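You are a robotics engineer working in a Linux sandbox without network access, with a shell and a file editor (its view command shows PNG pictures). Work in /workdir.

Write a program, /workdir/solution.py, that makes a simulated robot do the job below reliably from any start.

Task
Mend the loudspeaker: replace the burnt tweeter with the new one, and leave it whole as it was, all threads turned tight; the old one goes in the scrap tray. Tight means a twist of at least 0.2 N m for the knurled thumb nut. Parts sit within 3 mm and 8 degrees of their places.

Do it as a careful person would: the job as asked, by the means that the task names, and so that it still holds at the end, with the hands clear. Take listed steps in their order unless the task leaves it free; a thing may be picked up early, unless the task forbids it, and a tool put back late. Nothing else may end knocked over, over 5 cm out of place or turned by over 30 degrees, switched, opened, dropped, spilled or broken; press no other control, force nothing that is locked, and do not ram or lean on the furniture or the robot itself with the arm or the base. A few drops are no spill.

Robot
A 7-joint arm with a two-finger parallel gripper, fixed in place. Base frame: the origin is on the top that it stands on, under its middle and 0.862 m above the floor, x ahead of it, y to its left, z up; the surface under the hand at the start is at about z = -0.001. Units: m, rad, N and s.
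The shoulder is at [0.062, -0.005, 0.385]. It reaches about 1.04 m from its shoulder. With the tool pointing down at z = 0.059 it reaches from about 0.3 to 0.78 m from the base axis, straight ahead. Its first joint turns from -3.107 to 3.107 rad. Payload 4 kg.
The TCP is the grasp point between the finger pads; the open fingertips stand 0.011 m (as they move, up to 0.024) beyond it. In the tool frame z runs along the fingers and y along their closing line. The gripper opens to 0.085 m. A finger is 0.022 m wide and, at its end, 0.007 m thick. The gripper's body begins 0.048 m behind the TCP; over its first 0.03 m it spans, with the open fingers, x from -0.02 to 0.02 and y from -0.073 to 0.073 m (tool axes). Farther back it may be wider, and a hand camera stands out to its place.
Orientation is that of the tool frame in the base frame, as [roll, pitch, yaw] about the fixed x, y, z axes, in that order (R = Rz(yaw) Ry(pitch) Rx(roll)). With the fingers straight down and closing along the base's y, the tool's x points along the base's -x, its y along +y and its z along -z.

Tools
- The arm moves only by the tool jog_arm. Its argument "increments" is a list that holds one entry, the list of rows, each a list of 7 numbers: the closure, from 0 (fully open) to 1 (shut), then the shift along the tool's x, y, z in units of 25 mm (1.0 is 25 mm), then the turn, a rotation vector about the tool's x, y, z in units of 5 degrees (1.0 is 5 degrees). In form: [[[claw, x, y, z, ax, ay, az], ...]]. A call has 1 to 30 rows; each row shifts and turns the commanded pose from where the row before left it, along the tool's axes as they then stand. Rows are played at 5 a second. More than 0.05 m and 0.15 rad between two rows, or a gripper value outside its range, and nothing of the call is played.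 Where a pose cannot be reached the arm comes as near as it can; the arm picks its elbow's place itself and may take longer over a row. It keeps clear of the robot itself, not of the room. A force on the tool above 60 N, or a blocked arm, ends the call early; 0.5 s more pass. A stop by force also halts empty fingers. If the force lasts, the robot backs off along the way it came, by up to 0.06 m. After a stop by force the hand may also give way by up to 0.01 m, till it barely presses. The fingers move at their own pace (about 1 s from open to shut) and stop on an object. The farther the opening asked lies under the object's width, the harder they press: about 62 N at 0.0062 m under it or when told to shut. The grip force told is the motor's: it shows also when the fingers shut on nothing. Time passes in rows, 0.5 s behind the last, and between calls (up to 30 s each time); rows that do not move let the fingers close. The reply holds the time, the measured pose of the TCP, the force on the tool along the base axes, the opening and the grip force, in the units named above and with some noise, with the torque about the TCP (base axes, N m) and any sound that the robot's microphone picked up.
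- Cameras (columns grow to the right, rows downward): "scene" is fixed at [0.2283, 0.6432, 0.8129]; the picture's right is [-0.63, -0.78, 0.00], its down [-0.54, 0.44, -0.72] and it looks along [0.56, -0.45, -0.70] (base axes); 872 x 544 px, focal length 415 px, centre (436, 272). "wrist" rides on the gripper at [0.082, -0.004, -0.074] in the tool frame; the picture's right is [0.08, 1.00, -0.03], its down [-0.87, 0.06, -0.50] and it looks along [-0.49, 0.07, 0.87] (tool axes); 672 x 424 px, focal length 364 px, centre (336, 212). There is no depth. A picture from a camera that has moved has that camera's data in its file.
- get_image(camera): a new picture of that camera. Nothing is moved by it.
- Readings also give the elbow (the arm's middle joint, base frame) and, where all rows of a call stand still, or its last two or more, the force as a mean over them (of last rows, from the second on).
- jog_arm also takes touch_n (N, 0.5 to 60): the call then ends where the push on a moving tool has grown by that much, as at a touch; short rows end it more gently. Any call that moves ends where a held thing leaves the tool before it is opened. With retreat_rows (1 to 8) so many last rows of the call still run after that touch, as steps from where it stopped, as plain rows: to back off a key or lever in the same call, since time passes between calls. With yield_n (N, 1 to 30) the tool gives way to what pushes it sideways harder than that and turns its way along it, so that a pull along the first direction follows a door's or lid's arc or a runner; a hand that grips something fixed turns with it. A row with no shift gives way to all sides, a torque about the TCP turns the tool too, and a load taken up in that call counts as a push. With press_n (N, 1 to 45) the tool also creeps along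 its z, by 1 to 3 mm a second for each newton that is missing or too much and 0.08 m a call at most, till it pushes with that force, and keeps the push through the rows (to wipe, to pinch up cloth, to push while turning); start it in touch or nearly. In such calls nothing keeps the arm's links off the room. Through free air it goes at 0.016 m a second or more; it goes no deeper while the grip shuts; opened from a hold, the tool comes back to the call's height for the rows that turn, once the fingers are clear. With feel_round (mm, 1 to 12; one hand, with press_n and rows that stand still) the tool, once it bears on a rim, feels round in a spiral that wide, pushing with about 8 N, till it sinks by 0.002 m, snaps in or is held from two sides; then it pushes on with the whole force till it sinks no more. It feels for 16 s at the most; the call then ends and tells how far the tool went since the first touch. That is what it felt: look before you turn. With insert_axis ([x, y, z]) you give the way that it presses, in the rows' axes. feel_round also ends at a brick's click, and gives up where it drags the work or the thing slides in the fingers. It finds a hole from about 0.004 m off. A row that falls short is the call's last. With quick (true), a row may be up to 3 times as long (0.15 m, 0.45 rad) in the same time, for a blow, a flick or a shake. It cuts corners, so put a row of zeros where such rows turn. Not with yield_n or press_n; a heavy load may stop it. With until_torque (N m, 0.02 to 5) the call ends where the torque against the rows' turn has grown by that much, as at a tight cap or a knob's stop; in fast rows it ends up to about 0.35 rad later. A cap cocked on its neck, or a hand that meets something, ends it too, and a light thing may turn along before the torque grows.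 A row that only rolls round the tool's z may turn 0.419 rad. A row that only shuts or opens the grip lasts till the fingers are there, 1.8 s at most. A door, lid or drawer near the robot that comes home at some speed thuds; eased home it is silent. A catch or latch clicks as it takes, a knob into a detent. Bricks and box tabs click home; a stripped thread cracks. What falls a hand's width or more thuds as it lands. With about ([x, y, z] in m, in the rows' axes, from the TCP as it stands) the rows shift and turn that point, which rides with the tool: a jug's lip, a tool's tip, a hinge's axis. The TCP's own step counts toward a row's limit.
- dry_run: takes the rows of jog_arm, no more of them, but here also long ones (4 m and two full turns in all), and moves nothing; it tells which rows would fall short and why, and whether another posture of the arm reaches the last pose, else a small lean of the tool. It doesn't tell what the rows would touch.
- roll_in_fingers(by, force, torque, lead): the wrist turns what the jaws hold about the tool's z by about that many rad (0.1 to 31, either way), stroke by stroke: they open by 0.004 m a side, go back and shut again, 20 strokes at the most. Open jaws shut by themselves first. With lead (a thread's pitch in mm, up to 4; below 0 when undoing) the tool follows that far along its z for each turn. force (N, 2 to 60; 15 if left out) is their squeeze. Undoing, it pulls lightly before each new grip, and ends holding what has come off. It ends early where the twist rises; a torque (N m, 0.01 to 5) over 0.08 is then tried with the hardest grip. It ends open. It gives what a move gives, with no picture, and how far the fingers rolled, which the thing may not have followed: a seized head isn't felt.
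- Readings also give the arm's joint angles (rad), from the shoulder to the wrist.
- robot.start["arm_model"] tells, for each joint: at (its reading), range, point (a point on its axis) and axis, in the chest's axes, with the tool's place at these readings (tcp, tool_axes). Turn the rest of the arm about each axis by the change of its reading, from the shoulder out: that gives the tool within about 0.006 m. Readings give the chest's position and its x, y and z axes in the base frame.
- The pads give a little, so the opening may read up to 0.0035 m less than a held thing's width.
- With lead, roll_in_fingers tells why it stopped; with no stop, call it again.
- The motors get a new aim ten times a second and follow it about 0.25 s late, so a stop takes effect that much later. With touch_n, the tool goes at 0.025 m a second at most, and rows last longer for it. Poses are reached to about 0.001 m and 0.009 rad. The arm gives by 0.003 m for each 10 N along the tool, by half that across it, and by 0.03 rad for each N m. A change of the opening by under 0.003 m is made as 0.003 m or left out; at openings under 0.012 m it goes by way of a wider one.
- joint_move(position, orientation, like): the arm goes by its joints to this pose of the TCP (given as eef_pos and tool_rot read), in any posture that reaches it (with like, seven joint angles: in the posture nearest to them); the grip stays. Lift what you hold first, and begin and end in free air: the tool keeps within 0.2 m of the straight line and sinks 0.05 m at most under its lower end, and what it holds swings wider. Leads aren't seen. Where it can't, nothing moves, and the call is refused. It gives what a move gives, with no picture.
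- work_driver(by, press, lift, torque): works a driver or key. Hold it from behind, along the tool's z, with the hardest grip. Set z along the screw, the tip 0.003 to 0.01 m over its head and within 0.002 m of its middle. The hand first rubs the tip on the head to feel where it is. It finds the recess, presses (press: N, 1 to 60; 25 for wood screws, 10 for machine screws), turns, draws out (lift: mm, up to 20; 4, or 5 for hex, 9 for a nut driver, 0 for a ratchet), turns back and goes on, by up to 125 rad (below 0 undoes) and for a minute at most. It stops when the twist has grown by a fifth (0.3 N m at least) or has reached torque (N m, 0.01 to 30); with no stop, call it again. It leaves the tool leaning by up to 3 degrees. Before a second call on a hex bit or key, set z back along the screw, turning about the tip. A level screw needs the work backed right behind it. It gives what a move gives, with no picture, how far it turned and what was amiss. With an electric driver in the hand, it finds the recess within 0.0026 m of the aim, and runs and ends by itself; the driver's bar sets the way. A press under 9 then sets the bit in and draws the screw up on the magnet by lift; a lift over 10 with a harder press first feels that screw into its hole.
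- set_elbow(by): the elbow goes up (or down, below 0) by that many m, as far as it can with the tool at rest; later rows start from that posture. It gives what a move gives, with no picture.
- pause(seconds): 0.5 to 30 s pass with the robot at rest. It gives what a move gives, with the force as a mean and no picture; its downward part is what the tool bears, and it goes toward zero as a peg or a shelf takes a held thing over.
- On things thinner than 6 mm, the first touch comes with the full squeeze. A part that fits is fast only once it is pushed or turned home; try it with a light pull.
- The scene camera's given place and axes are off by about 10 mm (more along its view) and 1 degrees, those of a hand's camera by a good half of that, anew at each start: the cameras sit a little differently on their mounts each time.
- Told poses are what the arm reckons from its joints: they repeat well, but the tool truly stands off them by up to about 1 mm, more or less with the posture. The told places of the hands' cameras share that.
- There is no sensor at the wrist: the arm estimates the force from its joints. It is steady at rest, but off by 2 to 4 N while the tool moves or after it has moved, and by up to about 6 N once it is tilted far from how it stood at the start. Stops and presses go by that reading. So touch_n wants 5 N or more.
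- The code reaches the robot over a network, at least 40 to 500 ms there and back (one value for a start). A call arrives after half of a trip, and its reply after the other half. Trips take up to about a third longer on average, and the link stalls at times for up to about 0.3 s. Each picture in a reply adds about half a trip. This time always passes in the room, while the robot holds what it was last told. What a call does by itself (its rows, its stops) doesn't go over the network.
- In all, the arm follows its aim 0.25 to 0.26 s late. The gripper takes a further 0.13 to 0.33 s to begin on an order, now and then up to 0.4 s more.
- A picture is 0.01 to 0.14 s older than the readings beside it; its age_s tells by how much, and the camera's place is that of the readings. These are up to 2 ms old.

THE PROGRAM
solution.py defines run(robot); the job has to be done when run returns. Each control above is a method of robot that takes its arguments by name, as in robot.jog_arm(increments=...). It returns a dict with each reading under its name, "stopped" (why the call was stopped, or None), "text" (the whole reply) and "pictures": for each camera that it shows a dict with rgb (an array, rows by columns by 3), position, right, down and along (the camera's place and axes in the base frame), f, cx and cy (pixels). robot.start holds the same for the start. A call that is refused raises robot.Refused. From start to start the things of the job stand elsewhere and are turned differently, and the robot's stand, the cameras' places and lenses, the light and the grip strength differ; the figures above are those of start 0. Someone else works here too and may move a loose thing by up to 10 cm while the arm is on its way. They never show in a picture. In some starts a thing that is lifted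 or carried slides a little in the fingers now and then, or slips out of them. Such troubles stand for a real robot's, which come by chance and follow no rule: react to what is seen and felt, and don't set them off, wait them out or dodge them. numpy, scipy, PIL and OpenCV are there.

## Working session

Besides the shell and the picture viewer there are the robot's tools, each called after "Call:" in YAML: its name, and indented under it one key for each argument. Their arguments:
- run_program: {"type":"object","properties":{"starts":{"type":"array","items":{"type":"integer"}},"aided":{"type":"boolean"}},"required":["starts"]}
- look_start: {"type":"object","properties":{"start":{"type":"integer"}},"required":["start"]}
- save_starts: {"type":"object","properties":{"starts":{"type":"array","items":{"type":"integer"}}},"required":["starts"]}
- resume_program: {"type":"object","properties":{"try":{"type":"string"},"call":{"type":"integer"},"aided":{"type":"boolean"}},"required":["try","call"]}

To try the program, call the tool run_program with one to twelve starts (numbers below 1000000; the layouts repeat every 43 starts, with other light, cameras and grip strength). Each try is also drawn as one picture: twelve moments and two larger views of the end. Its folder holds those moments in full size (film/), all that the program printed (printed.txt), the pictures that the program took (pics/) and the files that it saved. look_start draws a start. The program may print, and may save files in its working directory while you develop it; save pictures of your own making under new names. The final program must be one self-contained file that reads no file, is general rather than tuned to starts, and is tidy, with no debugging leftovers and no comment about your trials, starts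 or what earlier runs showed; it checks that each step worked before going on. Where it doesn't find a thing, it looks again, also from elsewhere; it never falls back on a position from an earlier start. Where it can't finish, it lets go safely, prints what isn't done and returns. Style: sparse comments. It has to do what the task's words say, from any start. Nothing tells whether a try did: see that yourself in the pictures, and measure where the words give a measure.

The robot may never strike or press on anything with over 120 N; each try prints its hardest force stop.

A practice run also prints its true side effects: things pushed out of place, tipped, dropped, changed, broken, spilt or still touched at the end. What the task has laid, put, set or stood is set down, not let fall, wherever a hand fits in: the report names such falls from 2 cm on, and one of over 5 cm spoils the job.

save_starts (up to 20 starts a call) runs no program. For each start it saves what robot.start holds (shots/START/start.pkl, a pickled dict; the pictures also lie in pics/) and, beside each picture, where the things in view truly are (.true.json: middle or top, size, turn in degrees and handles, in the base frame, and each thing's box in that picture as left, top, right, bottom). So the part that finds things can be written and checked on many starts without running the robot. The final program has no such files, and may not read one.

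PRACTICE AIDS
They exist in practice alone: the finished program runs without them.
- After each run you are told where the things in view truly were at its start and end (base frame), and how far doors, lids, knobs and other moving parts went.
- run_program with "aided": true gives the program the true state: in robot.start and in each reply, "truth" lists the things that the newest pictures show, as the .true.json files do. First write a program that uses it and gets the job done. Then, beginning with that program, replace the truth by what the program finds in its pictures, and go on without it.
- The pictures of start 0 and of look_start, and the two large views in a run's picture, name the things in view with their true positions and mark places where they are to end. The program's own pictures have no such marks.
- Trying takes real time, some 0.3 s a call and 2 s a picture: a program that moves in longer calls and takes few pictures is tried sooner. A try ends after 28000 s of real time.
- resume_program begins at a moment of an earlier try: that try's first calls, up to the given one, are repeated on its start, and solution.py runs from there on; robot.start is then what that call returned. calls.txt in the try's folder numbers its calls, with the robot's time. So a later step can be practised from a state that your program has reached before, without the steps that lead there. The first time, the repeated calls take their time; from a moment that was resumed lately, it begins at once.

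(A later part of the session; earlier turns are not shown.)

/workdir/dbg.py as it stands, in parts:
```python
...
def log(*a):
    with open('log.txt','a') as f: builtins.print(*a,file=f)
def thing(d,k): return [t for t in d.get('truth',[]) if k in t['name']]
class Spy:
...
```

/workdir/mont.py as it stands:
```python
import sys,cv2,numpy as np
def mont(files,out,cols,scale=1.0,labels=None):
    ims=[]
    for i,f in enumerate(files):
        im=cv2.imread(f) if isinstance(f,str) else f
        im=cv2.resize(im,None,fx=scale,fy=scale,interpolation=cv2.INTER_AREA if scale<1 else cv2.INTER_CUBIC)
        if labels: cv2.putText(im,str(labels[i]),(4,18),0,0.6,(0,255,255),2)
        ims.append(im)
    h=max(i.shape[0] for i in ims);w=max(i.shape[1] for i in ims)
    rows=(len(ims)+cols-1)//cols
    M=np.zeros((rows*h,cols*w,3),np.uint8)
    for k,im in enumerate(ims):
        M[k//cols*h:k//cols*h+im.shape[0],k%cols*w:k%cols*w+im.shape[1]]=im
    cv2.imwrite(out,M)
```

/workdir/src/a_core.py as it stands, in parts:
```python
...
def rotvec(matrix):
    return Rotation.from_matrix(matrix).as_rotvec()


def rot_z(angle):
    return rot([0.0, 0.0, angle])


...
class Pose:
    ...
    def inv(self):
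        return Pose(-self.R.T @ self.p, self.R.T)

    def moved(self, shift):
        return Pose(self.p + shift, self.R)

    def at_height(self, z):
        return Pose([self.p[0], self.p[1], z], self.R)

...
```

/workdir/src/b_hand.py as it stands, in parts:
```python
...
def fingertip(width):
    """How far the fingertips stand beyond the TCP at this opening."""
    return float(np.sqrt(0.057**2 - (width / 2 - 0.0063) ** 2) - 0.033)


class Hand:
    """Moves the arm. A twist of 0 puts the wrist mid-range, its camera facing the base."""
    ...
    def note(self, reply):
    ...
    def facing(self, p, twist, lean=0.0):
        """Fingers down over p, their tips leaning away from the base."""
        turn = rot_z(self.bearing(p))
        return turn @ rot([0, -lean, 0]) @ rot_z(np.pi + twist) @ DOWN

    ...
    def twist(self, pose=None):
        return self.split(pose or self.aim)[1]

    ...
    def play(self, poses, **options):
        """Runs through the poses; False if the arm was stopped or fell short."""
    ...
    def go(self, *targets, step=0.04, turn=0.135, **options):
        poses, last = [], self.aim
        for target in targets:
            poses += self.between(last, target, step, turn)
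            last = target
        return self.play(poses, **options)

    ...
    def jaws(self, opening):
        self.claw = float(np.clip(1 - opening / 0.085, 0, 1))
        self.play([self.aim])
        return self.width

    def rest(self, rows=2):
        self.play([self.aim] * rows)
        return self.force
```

```bash
cd /workdir && cat exp1.py exp2.py exp3.py lg.py last.py
```

```text
def run(robot):
    robot=Spy(robot); S=robot.start; h=Hand(robot)
    mount=Pose()
    def snap(): return View(robot.get_image(camera='wrist')['pictures']['wrist'],mount)
    eye=h.tool.inv()*View(S['pictures']['wrist']).told
    def look(target,twist,dist,lean=0.,down=-.19):
        for dl in (0,.1,-.1,.2,-.2,.3,-.3,.4,.5,.6,.7):
            R=h.facing(target,twist,lean+dl);P=Pose(target-R@eye(unit(np.array([0,down,1]))*dist),R)
            if h.slack(P)>.01: break
        h.go(P);return snap()
    c=thing(S,'cabinet')[0];o=thing(S,'burnt')[0];s=c['size'][0]/.24;k=c['size'][2]/.133;zb=c['foot_top_z'][0]
    C0=Pose([*o['centre'][:2],zb+.11*k],rot_z(np.radians(c['yaw']+180)))
    def model(x):
        a=s*(1+x[4]);b=k*(1+x[5])
        return placed(C0*six([*x[:3],0,0,x[3]]),np.r_[drum(.116*a,0,.0608*a,0,.002*b,count=80),drum(0,.049*a,.0126*a,.015*b,.025*b),drum(0,-.049*a,.0126*a,.015*b,.025*b),rectangle(-.052*a,.188*a,-.075*a,.075*a,0,side=-1),circle([0,0,.0204*b],.0187*a,WARM)])
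    sg=np.sign(h.joints[6]); h.go(h.aim.at_height(.39))
    mid=C0([.03,0,.01])
    V=[look(mid,sg*1.57,.3),look(mid,sg*1.57,.19),look(mid,0,.21,.45,-.05),look(mid,0,.21,-.25,-.1),look(mid,-sg*1.57,.19)]
    x,q=fit(V,model,[.02,.02,.02,.2,.05,.02,.01,.01,.01,.03,.03,.03],(25,18,12,8,5,3,2),lambda x:six(x[6:]));log(x,q)
    mount=six(x[6:]);C=C0*six([*x[:3],0,0,x[3]]);s*=1+x[4]
    tw=-sg*np.pi/2+wrap(C.yaw-h.bearing(C.p),np.pi);R=h.facing(C.p,tw)
    zn=.0165*k+fingertip(.026)
    parks=[]
    for side in (1,-1):
        p=C([0,side*.049*s,zn]); T=lambda t,dz=0:Pose(p+[0,0,dz],h.facing(p,t))
        h.claw=1-(.026*s+.008)/.085
        h.go(T(1.1,.025));snap();h.go(T(-2.0,.025),turn=.135);h.settle(T(-2.,.025));snap()
        h.go(T(-2.),step=.005,touch_n=8);snap()
        z=0
        for n in range(14):
            h.jaws(0); 
            h.go(T(2.,z),turn=.41)
            if n>=4:
                f0=h.rest(); h.go(T(2.,z+.004),step=.002); f1=h.rest(); snap()
                log('pull',f1-f0,h.tool.p[2]-p[2]-z)
                if h.tool.p[2]-p[2]-z>.0025 and f1[2]-f0[2]>-5: break
                h.go(T(2.,z))
            h.jaws(.026*s+.007); z+=.0004
            h.go(T(2.,z),T(-2.,z),turn=.41)
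        h.go(T(2.,.022),step=.004,touch_n=10);snap()
        P=Pose(C([.052*s,side*.056*s,zn-.011*k]),h.facing(C.p,wrap(C.yaw-h.bearing(C.p),np.pi)))
        h.go(P.at_height(h.aim.p[2]));snap();h.go(P.moved([0,0,.005]));h.go(P.moved([0,0,-.004]),step=.001,touch_n=5);parks.append(h.tool);snap()
        h.jaws(.04);h.go(P.moved([0,0,.04]));snap()
    h.claw=0;look(C.p,0,.15,.5,-.05);look(C.p,tw,.15)
    G=Pose(C([0,0,.0045*k+fingertip(.056*s)]),R)
    h.claw=1-.07/.085;h.go(G.moved([0,0,.03]));h.settle(G.moved([0,0,.03]));snap();h.go(G,step=.005,touch_n=8);h.jaws(0);snap();G=h.tool
    h.go(G.moved([0,0,.03]),step=.004,touch_n=12);snap()
    B=Pose([.395,-.0,zb+.0015+fingertip(.056*s)],R).moved([0.01,-.055,0])
    h.go(B.at_height(h.aim.p[2]));snap();h.go(B.moved([0,0,.008]));h.go(B.moved([0,0,-.004]),step=.001,touch_n=5);B=h.tool;h.jaws(.075);h.go(B.moved([0,0,.04]));snap();h.go(B.at_height(.19));snap()
    h.claw=0;look(C.p,0,.15,.5,-.05);look(C.p,0,.15)
    tray=np.array(thing(S,'tray')[0]['top']);RL=h.facing(tray,0,.4)
    def grasp(top): return Pose(top-UP*.009*k-RL[:,2]*fingertip(.038),RL)
    g=grasp(C([0,0,.021*k]));h.claw=1-.055/.085
    h.go(g.moved([0,0,.03]));snap();h.go(g,step=.005,touch_n=8);h.jaws(0);h.go(g.moved([0,0,.035]),step=.004,touch_n=15);snap()
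    t=grasp(tray+[0,0,.036*k]);h.go(t.at_height(h.aim.p[2]));snap();h.go(t.moved([0,0,.01]));h.go(t.moved([0,0,-.005]),step=.0015,touch_n=6);h.jaws(.055);h.go(t.at_height(.19));snap()
    h.claw=0;look(C.p,0,.15,.5,-.05);look(C.p,0,.15);look(C.p,tw,.15)
    new=np.array(thing(robot.img,'new tw')[0]['centre'])
    N=Pose(new+[0,0,.004*k+fingertip(.038)],R);h.claw=1-.06/.085
    h.go(N.at_height(.19));snap();h.go(N.moved([0,0,.03]));snap();h.go(N,step=.005,touch_n=8);h.jaws(0);snap();h.go(N.at_height(.19));snap()
    h.go(Pose(C([0,0,.007*k+fingertip(.038)+.03]),R));snap()

def run(robot):
    robot=Spy(robot); S=robot.start; h=Hand(robot)
    x=np.array([ 0.0007,0.0006,0.0006,-0.0037,-0.0028,0.0084,0.0032,0.0023,0.0031,-0.0073,-0.0087,0.0055])
    mount=six(x[6:]);s=.241/.24*(1+x[4]);k=.134/.133;zb=.008
    C=Pose([.528,-.003,zb+.11*k],rot_z(np.radians(8)))*six([*x[:3],0,0,x[3]])
    def snap(): return View(robot.get_image(camera='wrist')['pictures']['wrist'],mount)
    eye=h.tool.inv()*snap().camera
    def look(target,twist,dist,lean=0.,down=-.19):
        R=h.facing(target,twist,lean);P=Pose(target-R@eye(unit(np.array([0,down,1]))*dist),R)
        h.go(P);return snap()
    tw=np.pi/2+wrap(C.yaw-h.bearing(C.p),np.pi);R=h.facing(C.p,tw)
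    tray=np.array([.849,.001,.012]);RL=h.facing(tray,0,.4)
    for depth in (.009,.012,.013):
        def grasp(top): return Pose(top-UP*depth*k-RL[:,2]*fingertip(.038),RL)
        g=grasp(C([0,0,.021*k]));h.jaws(.055)
        h.go(g.moved([0,0,.03]));h.go(g,step=.005,touch_n=8);h.jaws(0);snap()
        for z in (.003,.006,.01,.02,.04):
            h.go(g.moved([0,0,z]),step=.004);snap()
            if h.width<.03: break
        else: break
    t=grasp(tray+[0,0,.036*k]);h.go(t.at_height(h.aim.p[2]));snap();h.go(t.moved([0,0,.01]));h.go(t.moved([0,0,-.005]),step=.0015,touch_n=6);h.jaws(.055);h.go(t.at_height(.19));snap()
    h.claw=0;look(C.p,0,.15,.5,-.05);look(C.p,0,.15);look(C.p,tw,.15)
    new=np.array(thing(robot.img,'new tw')[0]['centre'])
    N=Pose(new+[0,0,.004*k+fingertip(.038)],R);h.claw=1-.06/.085
    h.go(N.at_height(.19));h.go(N.moved([0,0,.03]));h.go(N,step=.005,touch_n=8);h.jaws(0);h.go(N.at_height(.2));snap()
    P=Pose(C([0,0,.007*k+fingertip(.038)]),R)
    h.go(P.at_height(.2));h.go(P.moved([0,0,.02]));h.settle(P.moved([0,0,.02]));snap();h.go(P.moved([0,0,-.004]),step=.002,touch_n=6);snap();h.jaws(.06);h.go(P.at_height(.19));snap()
    B=Pose([.4053,-.0555,.0308],R);h.claw=.1;h.go(B.at_height(.19));h.go(B.moved([0,0,.02]));h.settle(B.moved([0,0,.02]));h.go(B,step=.004);h.jaws(0);h.go(B.at_height(.18));snap()
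    G=Pose([.5289,-.0018,.144],R);h.go(G.at_height(.18));h.go(G.moved([0,0,.023]));h.settle(G.moved([0,0,.023]));snap();h.go(G.moved([0,0,-.004]),step=.002,touch_n=6);snap();h.jaws(.07);h.go(G.at_height(.19));snap()
    zn=.0165*k+fingertip(.026)
    for side in (1,-1):
        p=C([0,side*.049*s,zn]); T=lambda t,dz=0:Pose(p+[0,0,dz],h.facing(p,t))
        P=Pose(C([.052*s,side*.056*s,zn-.0115*k]),h.facing(C.p,wrap(C.yaw-h.bearing(C.p),np.pi)))
        h.claw=1-.036/.085;h.go(P.at_height(.19));h.go(P.moved([0,0,.015]));h.settle(P.moved([0,0,.015]));snap();h.go(P,step=.004,touch_n=8);h.jaws(0);h.go(P.at_height(.18));snap()
        h.go(T(2,.02));h.go(T(2,.015));h.settle(T(2,.015));snap();h.go(T(2,0),step=.0015,touch_n=5);snap()
        if side==1:
            for i in range(5):
                h.note(robot.roll_in_fingers(by=31,lead=.8,torque=.35));h.aim=h.tool;h.claw=1-h.width/.085;snap()
                log(h.reply['text'])
                if h.stopped: break
        else:
            z=h.tool.p[2]-p[2]
            for i in range(12):
                h.jaws(0);z=max(z-.0005,0)
                ok=h.go(T(-2,z),turn=.2,until_torque=.3);h.rest();snap();h.jaws(.033);h.rest()
                if not ok: break
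                h.go(T(2,z),turn=.41)
        h.go(h.aim.at_height(.19));snap()

def run(robot):
    robot=Spy(robot); S=robot.start; h=Hand(robot)
    x=np.array([ 0.0007,0.0006,0.0006,-0.0037,-0.0028,0.0084,0.0032,0.0023,0.0031,-0.0073,-0.0087,0.0055])
    mount=six(x[6:]);s=.241/.24*(1+x[4]);k=.134/.133;zb=.008
    C=Pose([.528,-.003,zb+.11*k],rot_z(np.radians(8)))*six([*x[:3],0,0,x[3]])
    def snap(): return View(robot.get_image(camera='wrist')['pictures']['wrist'],mount)
    eye=h.tool.inv()*snap().camera
    def look(target,twist,dist,lean=0.,down=-.19):
        R=h.facing(target,twist,lean);P=Pose(target-R@eye(unit(np.array([0,down,1]))*dist),R)
        h.go(P);return snap()
    tw=np.pi/2+wrap(C.yaw-h.bearing(C.p),np.pi);R=h.facing(C.p,tw)
    zn=.0165*k+fingertip(.026);h.claw=1
    def at(side):
        p=C([0,side*.049*s,zn]); return p,lambda t,dz=0:Pose(p+[0,0,dz],h.facing(p,t))
    def feel():
        h.play([h.aim]*3,press_n=8,feel_round=3);log(h.reply['text']);h.aim=h.tool;snap()
    p,T=at(1);feel()
    z=h.tool.p[2]-p[2];t0=2
    for i in range(7):
        z=max(z-.0006,0);h.jaws(0);h.go(T(-2.55,z),turn=.41,until_torque=.5);snap();h.jaws(.033)
        if i<6: h.go(T(2.55,z),turn=.41)
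    h.go(h.aim.at_height(.18))
    p,T=at(-1);side=-1
    P=Pose(C([.052*s,side*.056*s,zn-.0115*k]),h.facing(C.p,wrap(C.yaw-h.bearing(C.p),np.pi)))
    h.claw=1-.036/.085;h.go(P.at_height(.18));h.go(P,step=.004,touch_n=8);h.jaws(0);h.go(P.at_height(.18))
    h.go(T(2.55,.02).moved([.001,.001,0]));h.go(T(2.55,0).moved([.001,.001,0]),step=.0015,touch_n=5);snap();feel()
    z=h.tool.p[2]-p[2]
    for i in range(9):
        z=max(z-.0006,0);h.jaws(0);ok=h.go(T(-2.55,z),turn=.41 if i<6 else .08,until_torque=.5 if i<6 else .35);snap();h.jaws(.033)
        if not ok: break
        h.go(T(2.55,z),turn=.41)
    for side in (-1,1):
        p,T=at(side)
        h.go(h.aim.at_height(.18));h.go(T(1,.02));h.go(T(1),step=.004)
        if side==-1:
            h.jaws(0)
            for i in range(10):
                h.go(T(1-.02*(i+1)));log('tw',h.twist(h.tool),h.torque)
            snap();h.jaws(.033)
        else:
            for tq in (.3,.5,.8):
                h.note(robot.roll_in_fingers(by=3,lead=.8,torque=tq));h.aim=h.tool;h.claw=1-h.width/.085;log(h.reply['text']);snap()
    h.go(h.aim.at_height(.19));h.claw=0;look(C.p,0,.17)
import sys,re,glob
d=sorted(glob.glob('runs/*'))[-1] if sys.argv[1]=='-' else glob.glob(f'runs/{sys.argv[1]}')[0]
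a,b=(int(sys.argv[2]),int(sys.argv[3])) if len(sys.argv)>2 else (0,9999)
seen=set();n=0
for l in open(d+'/log.txt'):
    l=l.strip();m=re.match(r'(\d+) ',l)
    if m: n=int(m[1])
    if ' PIC' in l:
        it=l.split('PIC')[1].strip().split(' | ');l=f'{n} PIC '+'|'.join(i for i in it if i not in seen);seen=set(it)
    l=re.sub(r'j3/7 \S+ \S+|jog_ |the force on the tool.*','',l).replace(', ',',').replace('0.','.')
    if a<=n<=b and not re.match('chest|elbow|joint|clock|eef|tool_|ft_|wrist_|gripper|mean',l): print(l[:230])
import sys,glob
from mont import *
d=sorted(glob.glob('runs/*'))[-1] if len(sys.argv)<2 or sys.argv[1]=='-' else glob.glob(f'runs/{sys.argv[1]}*')[0]
F=sorted(glob.glob(d+'/pics/*wrist.png'))
if len(sys.argv)>2: F=eval('F['+sys.argv[2]+']') if ':' in sys.argv[2] else [F[int(i)] for i in sys.argv[2].split(',')]
sc=float(sys.argv[3]) if len(sys.argv)>3 else 0.75
mont(F,'view/a.png',min(len(F),int(2050/(672*sc)) if len(F)>9 else 3),sc,[f.split('/')[-1][:3] for f in F]);print(len(F))
```

```bash
cd /workdir && ls runs && cat src/a_core.py src/b_hand.py src/c_fit.py dbg.py exp3.py | diff - solution.py && echo same
```

```text
004_start0
005_start0
006_start0
007_start23
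007_start28
007_start3
007_start31
007_start4
007_start6
008_start0
009_start0
same
```

Call:
resume_program:
  try: "009_start0"
  call: 272
  aided: true

```text
start 0: the program ran to its end; ended at 732 s after 123 calls; force stops 0; side effects: ls tweeter was dropped, not set down; picture: runs/010_start0/film.png
truly, at the start (base frame, m): bookshelf loudspeaker cabinet middle [0.596, 0.007, 0.075], turned -172.0 degrees; new tweeter middle [0.356, 0.046, 0.026], turned -67.0 degrees; tweeter clamp bracket middle [0.528, -0.003, 0.126], turned -172.0 degrees; knurled thumb nut middle [0.521, 0.045, 0.137], turned -22.0 degrees; knurled thumb nut middle [0.535, -0.052, 0.137], turned -158.0 degrees; burnt tweeter middle [0.528, -0.003, 0.122], turned -172.0 degrees; scrap tray top [0.849, 0.001, 0.012], turned -75.0 degrees; power valve middle [0.451, -0.208, 0.032], turned -113.0 degrees; compact disc middle [0.594, -0.165, -0.001], turned -72.0 degrees; power valve middle [0.333, -0.158, 0.032], turned -85.0 degrees; repair board middle [0.614, 0.051, 0.003], turned -175.0 degrees; carbon record brush middle [0.742, -0.157, 0.018], turned 39.0 degrees; loudspeaker leaflet middle [0.695, -0.391, 0.158], turned -175.0 degrees; velvet record pad middle [0.719, -0.271, 0.018], turned -14.0 degrees; remote stop key middle [0.785, -0.186, 0.02], slid to -0.0 (shut 0.0, open 0.002); remote pause key middle [0.792, -0.203, 0.02], slid to -0.0 (shut 0.0, open 0.002)
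truly, at the end (base frame, m): bookshelf loudspeaker cabinet middle [0.596, 0.007, 0.075], turned -172.0 degrees; new tweeter middle [0.355, 0.044, 0.026], turned -77.0 degrees; tweeter clamp bracket middle [0.528, -0.003, 0.123], turned -172.0 degrees; knurled thumb nut middle [0.572, 0.061, 0.126], turned 130.0 degrees; knurled thumb nut middle [0.535, -0.051, 0.136], turned -53.0 degrees; burnt tweeter middle [0.85, 0.001, 0.03], turned -169.0 degrees; scrap tray top [0.85, 0.001, 0.012], turned -75.0 degrees; repair board middle [0.614, 0.051, 0.003], turned -175.0 degrees; power valve middle [0.451, -0.208, 0.032], turned -113.0 degrees; compact disc middle [0.594, -0.165, -0.001], turned -72.0 degrees; power valve middle [0.333, -0.158, 0.032], turned -85.0 degrees; carbon record brush middle [0.742, -0.157, 0.018], turned 39.0 degrees; work bench middle drawer middle [0.555, -0.048, -0.14], slid to 0.0 (shut 0.0, open 0.387); power valve middle [0.248, -0.207, 0.032], turned -136.0 degrees; scrap tray middle [0.85, 0.001, 0.02], turned -75.0 degrees; velvet record pad middle [0.719, -0.271, 0.018], turned -14.0 degrees
truly, parts that move: remote stop key slides from 0 (shut) to 2 (open) mm: -0 at the start, -0 to -0 on the way, -0 at the end; remote pause key slides from 0 (shut) to 2 (open) mm: -0 at the start, -0 to -0 on the way, -0 at the end; work bench middle drawer slides from 0 (shut) to 387 (open) mm: 0 at the start, 0 to 0 on the way, 0 at the end; record washer suction lips slides from 0 (shut) to 3 (open) mm: -0 at the start, -0 to -0 on the way, -0 at the end; record washer suction arm turns from 0 (shut) to 54 (open) degrees: 0 at the start, 0 to 0 on the way, 0 at the end; work bench left drawer slides from 0 (shut) to 387 (open) mm: 0 at the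 start, 0 to 0 on the way, 0 at the end; valve tester test key slides from 0 (shut) to 2 (open) mm: -0 at the start, -0 to -0 on the way, -0 at the end; work bench right drawer slides from 0 (shut) to 387 (open) mm: 0 at the start, 0 to 0 on the way, 0 at the end
```

```bash
cd /workdir && python3 lg.py - | head -150
```

```text
1 PIC books [.595,.007,.075] -172 0|new t [.355,.044,.026] -77 0|tweet [.528,-.003,.123] -172 0|knurl [.571,.061,.126] 130 0|knurl [.587,-.051,.126] 135 0|burnt [.849,.001,.03] -169 0
2 414.5 3 press=8 feel_=3 [.5224,.0471,.1659] F [-.85,1.31,6.57] Tz -.15 w .0 47.1   {'the tool went since the first touch': [.002,.0006,.0]}
the tool went since the first touch: [.002,.0006,.0]
3 PIC 
4 415.5 1  [.5224,.0471,.1659] F [-1.42,2.12,7.81] Tz -.15 w .0 46.6 
5 419.6 12 until=.5 [.522,.044,.1658] F [-.7,-2.7,8.0] Tz -.13 w .0 47.0 
6 PIC 
7 422.0 1  [.522,.0438,.1658] F [2.96,-1.48,-1.33] Tz -.18 w .0329 .1 
8 426.5 13  [.5223,.0435,.1621] F [.6,-1.4,-.9] Tz -.01 w .0329 .2 
9 428.1 1  [.5225,.0454,.1625] F [.82,-.7,-.41] Tz -.07 w .0043 58.8 
10 432.5 13 until=.5 [.5197,.045,.1631] F [-4.5,-.1,.6] Tz .06 w .0043 59.5 
11 PIC 
12 434.5 1  [.5197,.0451,.1631] F [1.93,-.93,-1.97] Tz -.03 w .0329 .0 
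13 439.0 13  [.5224,.0445,.1628] F [-.5,-.7,-1.9] Tz -.14 w .0329 .1 
14 44.8 1  [.5228,.0454,.1627] F [1.17,-.3,-2.15] Tz -.09 w .0043 59.0 
15 445.8 13 until=.5 [.5239,.0425,.1663] F [1.3,-1.3,-1.3] Tz -.1 w .0 49.7  stopped in row 13: the held thing left the tool; the commanded pose is {'stopped in row 13': 'the held thing left the tool; the commanded pose is now the
16 PIC books [.596,.007,.075] -172 0|knurl [.572,.06,.126] 130 0
17 447.4 1  [.5234,.0427,.1661] F [.66,-1.39,-1.09] Tz -.11 w .0329 .1 
18 451.7 13  [.5222,.0461,.1641] F [.3,-2.1,-1.3] Tz -.03 w .0329 .1 
19 454.0 1  [.5221,.0476,.1659] F [-.11,-1.92,1.01] Tz -.01 w .0 49.0  stopped in row 1: the held thing left the tool; the commanded pose is  {'stopped in row 1': 'the held thing left the tool; the commanded pose is now the measur
20 458.4 13 until=.5 [.5224,.0459,.166] F [-2.2,-.9,5.8] Tz -.17 w .0 49.9 
21 PIC 
22 46.4 1  [.5226,.046,.166] F [-.12,.2,.38] Tz -.15 w .0329 .0 
23 464.9 13  [.5221,.0457,.1634] F [2.5,-1.3,-.4] Tz -.15 w .0329 .0 
24 466.5 1  [.522,.0459,.1627] F [2.46,-1.62,.06] Tz -.15 w .0043 59.3 
25 471.5 13 until=.5 [.5234,.0464,.1659] F [.3,-1.5,-1.3] Tz -.05 w .0 49.6  stopped in row 12: the held thing left the tool; the commanded pose is {'stopped in row 12': 'the held thing left the tool; the commanded pose is now the
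26 PIC burnt [.85,.001,.03] -169 0
27 473.1 1  [.5232,.0464,.1658] F [.54,-1.52,-2.09] Tz -.06 w .0329 .0 
28 477.1 11  [.5222,.0461,.163] F [1.8,.0,-3.0] Tz -.19 w .0329 .0 
29 478.7 1  [.5219,.0459,.1623] F [1.32,-1.23,-1.67] Tz -.17 w .0043 58.6 
30 485.1 13 until=.5 [.5238,.0469,.1661] F [2.3,-3.1,-1.1] Tz -.07 w .0 49.3  stopped in row 13: the held thing left the tool; the commanded pose is {'stopped in row 13': 'the held thing left the tool; the commanded pose is now th
31 PIC 
32 486.9 1  [.5235,.0467,.1659] F [1.88,-2.37,-.6] Tz -.09 w .0329 .1 
33 491.3 13  [.522,.0462,.1623] F [1.1,.0,-.5] Tz -.08 w .0329 .0 
34 492.9 1  [.5213,.0461,.1616] F [.63,.35,-.87] Tz -.11 w .0043 59.0 
35 497.4 13 until=.5 [.5217,.0466,.1625] F [-.6,-1.6,-.3] Tz -.21 w .0043 58.7 
36 PIC 
37 499.1 1  [.5214,.0466,.1613] F [1.37,-1.38,-1.1] Tz -.15 w .0329 .1 
38 499.9 1  [.5212,.0462,.1805] F [.9,-1.1,-2.7] Tz -.29 w .0329 .0 
39 504.5 20  [.5876,-.0508,.1795] F [.3,-.2,-.1] Tz -.12 w .036 .1 
40 507.5 8 touch=8 [.588,-.0509,.1491] F [2.0,1.0,1.5] Tz -.1 w .036 .1 
41 508.9 1  [.588,-.0509,.1491] F [1.93,1.02,1.57] Tz -.11 w .026 61.5 
42 509.7 1  [.5876,-.0505,.1807] F [1.6,-1.0,-1.2] Tz -.18 w .026 61.7 
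43 513.9 18  [.5364,-.0496,.1811] F [2.0,-1.1,-1.5] Tz -.13 w .026 62.0 
44 516.5 14 touch=5 [.5365,-.0503,.1715] F [.6,-1.0,-1.2] Tz -.09 w .026 62.0  stopped in row 10: 
45 PIC knurl [.536,-.05,.148] -93 1
46 52.3 3 press=8 feel_=3 [.5352,-.0511,.1648] F [-1.0,-.94,5.3] Tz -.09 w .026 62.0  stopped in row 3: it sank and bears again,or is held from two sides;  {'the tool went since the first touch': [-.0012,-.0007,-.0065],'stopped in
the tool went since the first touch: [-.0012,-.0007,-.0065]
stopped in row 3: it sank and bears again,or is held from two sides; the commanded pose is now the measured one
47 PIC books [.595,.007,.075] -172 0|knurl [.535,-.051,.141] -92 0
48 521.3 1  [.5352,-.0511,.1648] F [.95,-1.57,-.75] Tz -.1 w .026 61.7 
49 526.1 13 until=.5 [.5354,-.0506,.164] F [.7,-.8,-4.4] Tz -.07 w .026 61.5 
50 PIC knurl [.572,.061,.126] 130 0|knurl [.535,-.051,.141] -24 0
51 527.5 1  [.5354,-.0508,.165] F [1.21,-.45,-3.33] Tz -.09 w .0329 .0 
52 532.0 13  [.5359,-.0519,.1649] F [1.6,-.9,-1.7] Tz -.13 w .0329 .0 
53 533.4 1  [.5352,-.0513,.1647] F [.71,-.63,-1.31] Tz -.14 w .026 61.8 
54 537.9 13 until=.5 [.5354,-.0506,.1641] F [.8,-.1,-1.9] Tz -.26 w .026 61.6 
55 PIC knurl [.535,-.051,.14] 44 0
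56 539.2 1  [.5357,-.0506,.1651] F [.3,.36,-3.12] Tz -.27 w .0329 .2 
57 543.9 13  [.5355,-.0517,.1646] F [1.0,.8,-2.3] Tz -.13 w .0329 .1 
58 545.5 1  [.5355,-.0513,.1645] F [1.15,.84,-2.11] Tz -.14 w .026 61.7 
59 55.1 13 until=.5 [.5358,-.0502,.1642] F [2.1,-2.1,-1.4] Tz -.04 w .026 61.9 
60 PIC knurl [.535,-.051,.139] 111 0
61 551.9 1  [.5353,-.0513,.1653] F [1.35,-1.79,-2.57] Tz -.11 w .0329 .0 
62 556.5 13  [.5358,-.051,.1651] F [2.7,-.7,-1.3] Tz -.05 w .0329 .1 
63 557.9 1  [.5352,-.0514,.165] F [1.26,-2.02,-1.26] Tz -.08 w .026 62.1 
64 562.4 13 until=.5 [.5356,-.0505,.1645] F [1.9,-.2,-1.9] Tz -.23 w .026 61.0 
65 PIC knurl [.535,-.051,.139] 179 0
66 563.8 1  [.5351,-.0513,.1643] F [1.89,-1.67,-2.46] Tz -.21 w .0335 .0 
67 568.5 13  [.535,-.0515,.1644] F [.2,-2.2,-.7] Tz -.18 w .0335 .0 
68 569.9 1  [.5352,-.0512,.1647] F [.72,-2.14,-.29] Tz -.2 w .026 61.8 
69 575.0 13 until=.5 [.5356,-.0507,.1642] F [.4,-1.3,.0] Tz -.19 w .026 61.9 
70 PIC knurl [.535,-.051,.138] -114 0
71 576.4 1  [.5355,-.0509,.1653] F [1.47,-1.49,-.43] Tz -.22 w .0332 .0 
72 581.0 13  [.5354,-.0521,.1644] F [1.8,-1.1,-.8] Tz -.2 w .0332 .1 
73 582.4 1  [.5356,-.0518,.1645] F [2.82,-1.29,-.67] Tz -.19 w .026 61.6 
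74 587.0 13 until=.5 [.536,-.0504,.1639] F [1.4,.0,-1.0] Tz -.28 w .026 62.3 
75 PIC knurl [.535,-.051,.137] -46 0
76 588.4 1  [.5354,-.0512,.1649] F [1.25,.0,-2.87] Tz -.24 w .0332 .1 
77 593.0 13  [.5356,-.0519,.1645] F [1.1,.3,-1.6] Tz -.21 w .0332 .0 
78 594.6 1  [.5354,-.0513,.1648] F [.31,-1.43,-.63] Tz -.25 w .026 61.8 
79 603.6 30 until=.35 [.5347,-.0509,.1645] F [-2.2,-3.7,-.7] Tz -.09 w .026 61.4 
80 61.2 30 until=.35 [.536,-.0508,.1642] F [3.5,.4,-.6] Tz -.09 w .026 61.8 
81 611.6 4 until=.35 [.5361,-.051,.1642] F [2.2,-.1,.5] Tz -.05 w .026 61.7 
82 PIC books [.596,.007,.075] -172 0|knurl [.535,-.051,.137] 22 0
83 613.0 1  [.5354,-.0513,.1654] F [1.13,-.96,-1.43] Tz -.08 w .0335 .1 
84 618.0 13  [.5353,-.0512,.1644] F [.8,-1.1,-1.1] Tz -.04 w .0335 .2 
85 619.4 1  [.5353,-.0511,.1644] F [1.1,-1.27,-1.09] Tz -.06 w .0257 61.5 
86 626.4 30 until=.35 [.535,-.0511,.1642] F [.6,-.8,1.7] Tz -.26 w .0257 61.8 
87 634.6 30 until=.35 [.5355,-.0507,.164] F [.7,-1.5,-.9] Tz -.18 w .0257 61.8 
88 636.0 4 until=.35 [.5356,-.0508,.1639] F [1.7,-2.0,-1.8] Tz -.19 w .0257 62.2 
89 PIC knurl [.535,-.051,.136] 89 0
90 637.7 1  [.5356,-.0508,.1648] F [.76,-1.19,-2.98] Tz -.21 w .0335 .0 
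91 642.7 13  [.5354,-.0513,.1644] F [1.3,-2.0,-.7] Tz -.05 w .0335 .1 
92 644.3 1  [.5353,-.0512,.1648] F [1.1,-2.88,-.65] Tz -.06 w .026 61.6 
93 651.6 30 until=.35 [.5353,-.0514,.1669] F [1.2,-.2,.2] Tz .08 w .0 5.2  stopped in row 30: the held thing left the tool; the commanded pose is {'stopped in row 30': 'the held thing left the tool; the commanded pose is now the m
94 PIC knurl [.535,-.051,.136] -40 0
95 653.2 1  [.5352,-.0513,.1667] F [1.17,-.58,.29] Tz .09 w .0329 .1 
96 654.0 1  [.5349,-.0513,.1802] F [.9,-1.8,-2.5] Tz -.03 w .0329 .1 
97 656.0 6  [.5347,-.0509,.1798] F [2.1,-1.4,-.2] Tz -.05 w .0329 .1 
98 657.6 5  [.5349,-.0509,.1595] F [1.0,-2.0,-.1] Tz .01 w .0329 .1 
99 659.0 1  [.5348,-.0512,.1593] F [.85,-2.22,.16] Tz .0 w .026 61.5 
100 659.8 1  [.5348,-.0512,.1593] F [.2,-2.0,.6] Tz -.01 w .026 61.3 
tw .9838377511553089 [ .2  -.06 -.01]
101 66.6 1  [.5348,-.0512,.1593] F [-.4,-2.7,.1] Tz -.12 w .026 61.3 
tw .9608377511553083 [ .3  -.11 -.12]
102 661.4 1  [.5348,-.0512,.1593] F [-.3,-3.0,-1.1] Tz -.1 w .026 61.8 
tw .9438377511553089 [ .3  -.06 -.1 ]
103 662.2 1  [.5348,-.0512,.1593] F [.3,-2.7,-.4] Tz -.14 w .026 61.8 
tw .9208377511553092 [ .22  .04 -.14]
104 663.0 1  [.5348,-.0512,.1593] F [.4,-1.2,-.2] Tz -.13 w .026 61.8 
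tw .9038377511553097 [-.04  .01 -.13]
105 663.9 1  [.5348,-.0512,.1593] F [.3,-1.1,.1] Tz -.13 w .026 61.5 
tw .8828377511553089 [ .01 -.01 -.13]
106 664.7 1  [.5348,-.0512,.1593] F [1.0,.1,-.2] Tz -.17 w .026 62.0 
tw .8598377511553092 [-.13  .05 -.17]
107 665.5 1  [.5348,-.0512,.1593] F [1.6,.1,-.6] Tz -.14 w .026 61.7 
tw .8428377511553089 [-.12  .14 -.14]
108 666.3 1  [.5348,-.0511,.1593] F [1.1,-1.3,-.9] Tz -.06 w .026 61.7 
tw .8196295711575043 [ .12  .01 -.06]
109 667.1 1  [.5348,-.0511,.1593] F [2.5,-.1,-2.0] Tz -.11 w .026 61.7 
tw .8016295711575046 [-.04  .22 -.11]
110 PIC knurl [.535,-.051,.136] -53 0
111 668.5 1  [.5348,-.0511,.1592] F [2.51,-.07,-1.91] Tz -.13 w .0329 .0 
112 669.4 1  [.5348,-.0507,.1793] F [1.4,-1.6,-1.7] Tz -.16 w .0325 .1 
113 67.8 4  [.521,.0467,.1792] F [.4,-2.2,-1.1] Tz -.09 w .0325 .0 
114 672.5 5  [.5217,.0462,.1596] F [.2,-1.5,-1.1] Tz -.06 w .0325 .1 
115 683.2 roll  by=3 lead=.8 torqu=.3 [.5215,.0463,.1592] F [1.18,-.83,-1.35] Tz -.08 w .0127 .0   {'fingers rolled': 3.002,'strokes': 2}
fingers rolled: 3.002
strokes: 2
116 PIC 
117 701.3 roll  by=3 lead=.8 torqu=.5 [.5218,.0467,.1596] F [.76,.19,-1.17] Tz -.12 w .0127 .1   {'fingers rolled': 3.002,'strokes': 3}
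fingers rolled: 3.002
strokes: 3
118 PIC 
119 725.8 roll  by=3 lead=.8 torqu=.8 [.5222,.047,.1588] F [.44,.02,.3] Tz -.16 w .0127 .0   {'fingers rolled': 3.002,'strokes': 3}
fingers rolled: 3.002
strokes: 3
120 PIC 
121 726.8 1  [.5223,.0468,.1903] F [.9,-1.2,-2.7] Tz -.08 w .0127 .0 
122 731.4 20  [.5068,.0037,.2087] F [1.4,-1.4,-2.2] Tz -.18 w .0853 .1 
123 PIC 
```

View /workdir/runs/010_start0/film.png

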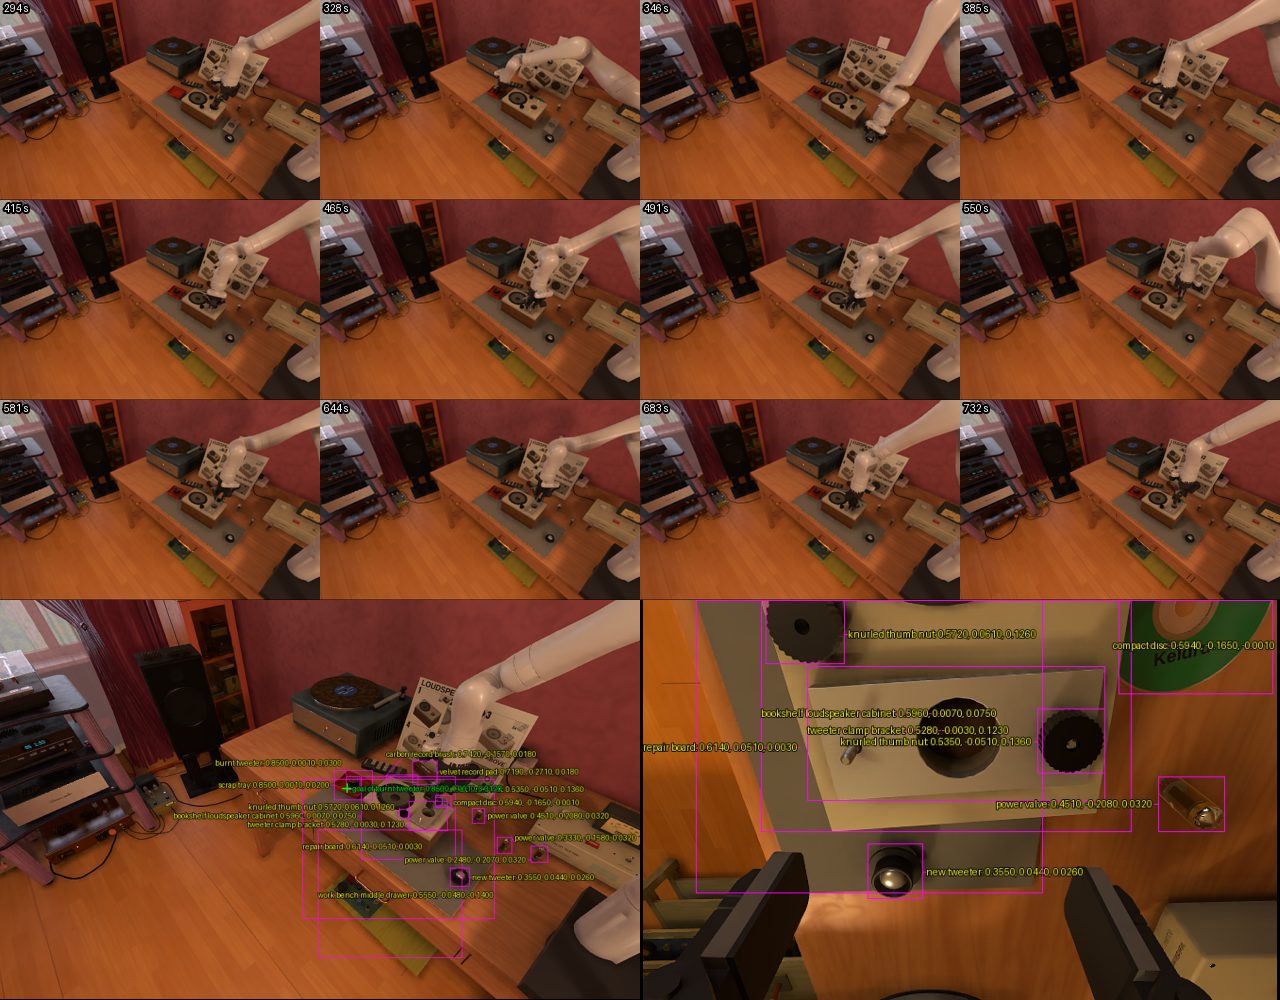

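```bash
cd /workdir && ls runs/010_start0 runs/010_start0/film; sed -n '180,275p' runs/010_start0/calls.txt | cut -c1-200
```

```text
runs/010_start0:
calls.txt
film
film.png
log.txt
p001.pkl
p003.pkl
p006.pkl
p011.pkl
p016.pkl
p021.pkl
p026.pkl
p031.pkl
p036.pkl
p045.pkl
p047.pkl
p050.pkl
p055.pkl
p060.pkl
p065.pkl
p070.pkl
p075.pkl
p082.pkl
p089.pkl
p094.pkl
p110.pkl
p116.pkl
p118.pkl
p120.pkl
p123.pkl
pics
printed.txt
solution.py
start.pkl

runs/010_start0/film:
00_294s.png
01_328s.png
02_346s.png
03_385s.png
04_415s.png
05_465s.png
06_491s.png
07_550s.png
08_581s.png
09_644s.png
10_683s.png
11_732s.png
180 291.6 s get_image
181 293.5 s jog_arm
182 293.6 s get_image
183 293.8 s get_image
184 295.5 s jog_arm
185 296.9 s jog_arm
186 298.7 s jog_arm
187 301.5 s jog_arm
188 301.6 s get_image
189 303.3 s jog_arm
190 303.4 s get_image
191 304.2 s jog_arm
192 304.4 s get_image
193 305.4 s jog_arm
194 305.5 s get_image
195 307.6 s jog_arm
196 308.4 s jog_arm
197 310.2 s jog_arm
198 312.0 s jog_arm
199 312.1 s get_image
200 313.7 s jog_arm
201 313.8 s get_image
202 314.7 s jog_arm
203 315.0 s get_image
204 316.9 s jog_arm
205 316.9 s get_image
206 318.2 s jog_arm
207 318.3 s get_image
208 320.2 s jog_arm
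209 320.3 s get_image
210 323.5 s jog_arm
211 323.6 s get_image
212 325.9 s jog_arm
213 328.3 s jog_arm
214 329.5 s jog_arm
215 330.9 s jog_arm
216 331.1 s get_image
217 333.7 s jog_arm
218 333.8 s get_image
219 335.8 s jog_arm
220 335.9 s get_image
221 339.2 s jog_arm
222 339.3 s get_image
223 341.1 s jog_arm
224 342.5 s jog_arm
225 344.4 s jog_arm
226 345.9 s jog_arm
227 347.6 s jog_arm
228 347.6 s get_image
229 349.3 s jog_arm
230 350.3 s jog_arm
231 351.1 s jog_arm
232 351.9 s jog_arm
233 352.0 s get_image
234 355.1 s jog_arm
235 355.2 s get_image
236 357.1 s jog_arm
237 358.1 s jog_arm
238 358.2 s get_image
239 359.6 s jog_arm
240 361.2 s jog_arm
241 362.0 s jog_arm
242 362.8 s jog_arm
243 363.6 s jog_arm
244 364.4 s jog_arm
245 366.1 s jog_arm
246 368.2 s jog_arm
247 369.6 s jog_arm
248 369.7 s get_image
249 371.9 s jog_arm
250 372.7 s jog_arm
251 373.5 s jog_arm
252 373.6 s get_image
253 375.2 s jog_arm
254 375.3 s get_image
255 376.5 s jog_arm
256 377.7 s jog_arm
257 377.8 s get_image
258 380.9 s jog_arm
259 381.7 s jog_arm
260 381.8 s get_image
261 383.3 s jog_arm
262 384.9 s jog_arm
263 386.4 s jog_arm
264 386.6 s get_image
265 390.2 s jog_arm
266 391.2 s jog_arm
267 392.0 s jog_arm
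268 392.8 s jog_arm
269 393.6 s jog_arm
270 393.7 s get_image
271 396.4 s jog_arm
272 396.5 s get_image
273 396.7 s get_image
274 414.5 s jog_arm
275 414.6 s get_image
```

```bash
cd /workdir && python3 lg.py 009_start0 0 92
```

```text
1 PIC books [.595,.007,.075] -172 0|new t [.356,.046,.026] -67 0|tweet [.405,-.056,.012] -172 0|knurl [.571,.061,.126] 130 0|knurl [.587,-.051,.126] 135 0|burnt [.528,-.002,.122] -172 0
2 295.5 1  [.4946,.0008,.1879] F [1.22,-.2,-2.12] Tz -.13 w .0552 .0 
3 296.9 3  [.5199,-.0027,.1828] F [-.8,-3.6,-2.2] Tz -.02 w .0552 .0 
4 298.7 6 touch=8 [.5205,-.0024,.1525] F [.3,.0,-.4] Tz -.27 w .0552 .0 
5 301.5 1  [.5203,-.0021,.1529] F [.61,.04,-.24] Tz -.3 w .0375 58.2 
6 PIC 
7 303.3 1  [.52,-.002,.1559] F [1.4,-.4,-1.3] Tz -.23 w .0375 58.3 
8 PIC burnt [.527,-.002,.125] -172 0
9 304.2 1  [.5199,-.0019,.1586] F [.6,-1.0,-1.4] Tz -.21 w .0375 58.3 
10 PIC burnt [.527,-.002,.128] -172 0
11 306.3 2  [.5207,-.0017,.1663] F [.4,.0,1.6] Tz -.1 w .0 27.9  stopped in row 2: the held thing left the tool; the commanded pose is  {'stopped in row 2': 'the held thing left the tool; the commanded pose is now the measured one
12 PIC burnt [.528,-.003,.122] -168 0
13 308.3 1  [.5205,-.0016,.1657] F [1.68,-1.12,-.17] Tz -.05 w .0555 .1 
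14 309.9 1  [.5198,-.0022,.178] F [1.0,-1.6,.1] Tz -.17 w .0555 .1 
15 311.7 6 touch=8 [.5201,-.0022,.1481] F [1.4,-1.4,.3] Tz -.22 w .0555 .1 
16 313.1 1  [.5199,-.0022,.1481] F [1.9,-1.57,-.15] Tz -.19 w .0375 61.2 
17 PIC burnt [.528,-.002,.122] -170 0
18 314.2 1  [.5197,-.0026,.1505] F [2.3,-.4,-2.7] Tz -.35 w .0375 62.2 
19 PIC burnt [.528,-.003,.124] -170 0
20 315.2 1  [.5197,-.0025,.1542] F [1.5,-.3,-1.9] Tz -.48 w .0375 62.1 
21 PIC burnt [.528,-.003,.128] -170 0
22 316.6 2  [.5203,-.0023,.1577] F [1.5,-2.0,-3.9] Tz -.32 w .0375 61.7 
23 PIC burnt [.528,-.002,.132] -170 0
24 318.0 3  [.5201,-.0024,.1679] F [2.5,-.1,-4.1] Tz -.29 w .0375 61.9 
25 PIC burnt [.528,-.003,.142] -170 0
26 32.0 6  [.5197,-.0021,.1881] F [1.4,.6,-1.4] Tz -.35 w .0375 61.8 
27 PIC burnt [.528,-.002,.162] -170 0
28 323.3 9  [.8399,.0,.1897] F [1.2,-1.3,-2.4] Tz -.19 w .0375 62.0 
29 PIC burnt [.848,.0,.163] -170 0
30 325.0 4  [.8403,.0005,.0669] F [1.9,-1.8,-1.9] Tz -.24 w .0375 61.9 
31 327.7 10 touch=6 [.8417,.0003,.0571] F [1.4,-.7,.7] Tz -.16 w .0375 62.1  stopped in row 10: 
32 329.1 1  [.841,.0005,.0569] F [1.01,-.04,-.38] Tz -.25 w .0555 .0 
33 331.3 4  [.84,.0004,.1894] F [-.2,-2.5,-.4] Tz -.07 w .0555 .0 
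34 PIC burnt [.849,.0,.03] -170 0
35 333.9 9  [.4896,.0042,.169] F [3.4,-.5,-.5] Tz -.21 w .0853 .1 
36 PIC 
37 335.9 4  [.4998,.003,.1892] F [1.1,-.2,-.5] Tz -.09 w .0853 .0 
38 PIC 
39 339.3 13  [.5274,-.032,.1889] F [2.3,-.8,-2.2] Tz -.17 w .0853 .0 
40 PIC 
41 341.1 5  [.3551,.0457,.191] F [1.6,-2.3,-.3] Tz -.09 w .0605 .0 
42 342.3 3  [.3547,.0459,.0827] F [.2,-2.6,-1.6] Tz -.19 w .0605 .1 
43 344.1 6 touch=8 [.3544,.0448,.0531] F [1.2,-1.9,-1.3] Tz -.13 w .0605 .1 
44 346.2 1  [.3549,.0451,.0535] F [2.01,-1.81,-1.93] Tz -.14 w .0375 58.1 
45 348.2 4  [.3555,.045,.2012] F [2.3,-1.6,-4.3] Tz -.24 w .0375 57.7 
46 PIC new t [.355,.046,.174] -67 0
47 35.0 5  [.5284,-.0033,.2002] F [.4,-.2,-2.9] Tz -.09 w .0375 58.1 
48 35.8 1  [.5284,-.0029,.1691] F [.7,-1.3,-1.4] Tz -.09 w .0375 58.2 
49 351.6 1  [.5284,-.003,.1694] F [1.1,-1.5,-1.0] Tz -.11 w .0375 57.8 
50 352.4 1  [.5289,-.0021,.1691] F [1.1,-2.0,-1.5] Tz -.15 w .0375 58.0 
51 PIC new t [.528,-.001,.141] -67 0
52 355.8 12 touch=6 [.5285,-.0025,.1492] F [2.0,-1.1,.1] Tz -.09 w .0375 58.1  stopped in row 12: 
53 PIC new t [.528,-.002,.122] -67 0
54 357.2 1  [.5285,-.0025,.1492] F [2.1,-.75,-.21] Tz -.07 w .0608 .1 
55 359.0 2  [.5283,-.0027,.1889] F [2.8,-.2,-.4] Tz -.18 w .0608 .1 
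56 PIC new t [.528,-.002,.122] -68 0
57 361.3 4  [.406,-.0549,.1896] F [.1,-1.2,-1.8] Tz -.23 w .0769 .0 
58 362.9 4  [.4057,-.0556,.0504] F [1.2,-1.6,-.2] Tz -.14 w .0769 .1 
59 363.7 1  [.4058,-.0556,.0507] F [1.3,-1.7,-.2] Tz -.14 w .0769 .0 
60 364.5 1  [.4049,-.0549,.0508] F [.5,-1.2,-1.0] Tz -.12 w .0769 .0 
61 365.3 1  [.4047,-.0551,.0509] F [-.2,.3,-1.8] Tz -.11 w .0769 .0 
62 366.1 1  [.4062,-.0559,.0511] F [-.7,1.0,-1.8] Tz -.11 w .0769 .0 
63 367.7 5  [.4057,-.056,.0307] F [-.8,-1.3,-.9] Tz -.17 w .0769 .1 
64 37.0 1  [.4055,-.0558,.0311] F [.48,-1.77,-.54] Tz -.16 w .0561 59.7 
65 371.4 4  [.4057,-.056,.1805] F [1.9,-2.7,-2.7] Tz -.15 w .0561 59.6 
66 PIC tweet [.405,-.056,.161] -172 0
67 373.0 4  [.5289,-.0017,.1796] F [1.0,-1.1,-.8] Tz -.05 w .0561 59.2 
68 374.0 1  [.5298,-.0024,.1669] F [2.0,-2.7,-.6] Tz -.02 w .0561 59.7 
69 374.8 1  [.529,-.002,.1669] F [1.3,-2.3,-.2] Tz -.02 w .0561 59.3 
70 PIC tweet [.529,-.002,.148] -172 0
71 378.5 14 touch=6 [.5288,-.0022,.1448] F [1.6,-.7,.1] Tz -.04 w .0561 59.8  stopped in row 14: 
72 PIC tweet [.529,-.003,.126] -172 0
73 379.9 1  [.5289,-.0022,.1447] F [1.64,-.68,-.06] Tz -.05 w .0701 .1 
74 38.9 2  [.5288,-.0014,.1908] F [1.9,.0,-3.1] Tz -.05 w .0701 .0 
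75 PIC 
76 384.9 12  [.5727,.0596,.1893] F [.6,-1.5,-1.8] Tz -.22 w .036 .0 
77 385.7 1  [.5725,.06,.1629] F [.6,.5,-1.7] Tz -.05 w .036 .0 
78 PIC 
79 387.2 4 touch=8 [.5721,.0599,.1478] F [1.7,-1.1,.6] Tz -.14 w .036 .2 
80 389.1 1  [.572,.06,.1478] F [1.69,-1.18,.74] Tz -.14 w .026 62.4 
81 389.9 1  [.5717,.0603,.1798] F [-1.0,-.7,-1.4] Tz -.07 w .026 61.2 
82 PIC knurl [.571,.06,.157] 129 0
83 393.8 15  [.5211,.0458,.1793] F [.8,-.9,-2.0] Tz -.12 w .026 62.1 
84 394.6 1  [.5214,.0461,.1745] F [.6,-1.3,-1.1] Tz -.04 w .026 62.2 
85 395.4 1  [.5214,.0461,.1744] F [.8,-1.2,-1.1] Tz -.04 w .026 61.4 
86 396.2 1  [.5222,.0471,.1743] F [.5,-2.3,-1.4] Tz -.07 w .026 61.7 
87 397.0 1  [.522,.0464,.1747] F [-.1,-2.9,-.7] Tz -.06 w .026 61.6 
88 PIC knurl [.522,.046,.153] -118 1
89 399.1 10 touch=5 [.5219,.0457,.1698] F [1.2,-.5,-.6] Tz -.07 w .026 61.7  stopped in row 6: 
90 PIC knurl [.522,.045,.148] -118 1
91 423.2 roll  by=31 lead=.8 torqu=.35 [.5238,.0463,.1724] F [2.5,-.25,.78] Tz -.18 w .0 49.7  the grip shut on nothing {'fingers rolled': 5.411,'strokes': 2}
92 PIC knurl [.521,.046,.141] -69 0
fingers rolled: 5.411
strokes: 2
stopped: the grip shut on nothing
```

```bash
cd /workdir && cat > exp4.py <<'EOF'

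def run(robot):
    robot=Spy(robot); S=robot.start; h=Hand(robot)
    def snap(): return robot.get_image(camera='wrist')
    def raw(row,n,**k):
        a=h.tool;h.note(robot.jog_arm(increments=[[row]*n],**k));d=a.inv()*h.tool;log('raw',row,n,'->',d.p*1000,np.degrees(rotvec(d.R)))
    c=thing(S,'cabinet')[0];s=c['size'][0]/.24;k=c['size'][2]/.133;zb=c['foot_top_z'][0]
    if abs(S['eef_pos'][0]-.534)<.0002:
        for u in (.002,.004,.008,.016):
            raw([0,0,0,u,0,0,0],30);raw([0,0,0,-u,0,0,0],30)
        for u in (.004,.016):
            raw([0,.05,0,u,0,0,0],30);raw([0,-.05,0,-u,0,0,0],30)
        for u in (.004,.016):
            raw([0,0,0,u,0,0,.5],30);raw([0,0,0,-u,0,0,-.5],30)
        for u in (.004,.016):
            raw([0,0,0,0,0,0,u],30);raw([0,0,0,0,0,0,-u],30)
        log(h.reply['text'])
    h.go(h.aim.at_height(.39))
    for i,n in enumerate(thing(S,'nut')):
        p=np.r_[n['centre'][:2],zb+.11*k+.0165*k+fingertip(.026)];T=lambda t,dz=0:Pose(p+[0,0,dz],h.facing(p,t))
        h.claw=1-(.026*s+.01)/.085
        h.go(T(1.5,.04 if i else .15));h.go(T(1.5,.03));h.go(T(1.5),step=.005,touch_n=8);h.jaws(0);snap()
        if i==0:
            h.go(T(-2),turn=.1,until_torque=.25);log(h.torque,h.twist(h.tool));h.rest(3);log(h.torque);snap()
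            t=h.twist(h.tool)
            for j in range(12):
                h.play([h.aim*Pose(R=rot_z(.03))]);log('tw',h.twist(h.tool),h.torque)
                if j%2: snap()
            h.jaws(.04);log(h.torque);snap()
        else:
            for tq in (.3,.5,.8):
                h.note(robot.roll_in_fingers(by=3,lead=.8,torque=tq));h.aim=h.tool;h.claw=1-h.width/.085;snap()
        h.go(h.aim.moved([0,0,.04]))
EOF
cat src/a_core.py src/b_hand.py src/c_fit.py dbg.py exp4.py > solution.py
```

```text
(no output)
```

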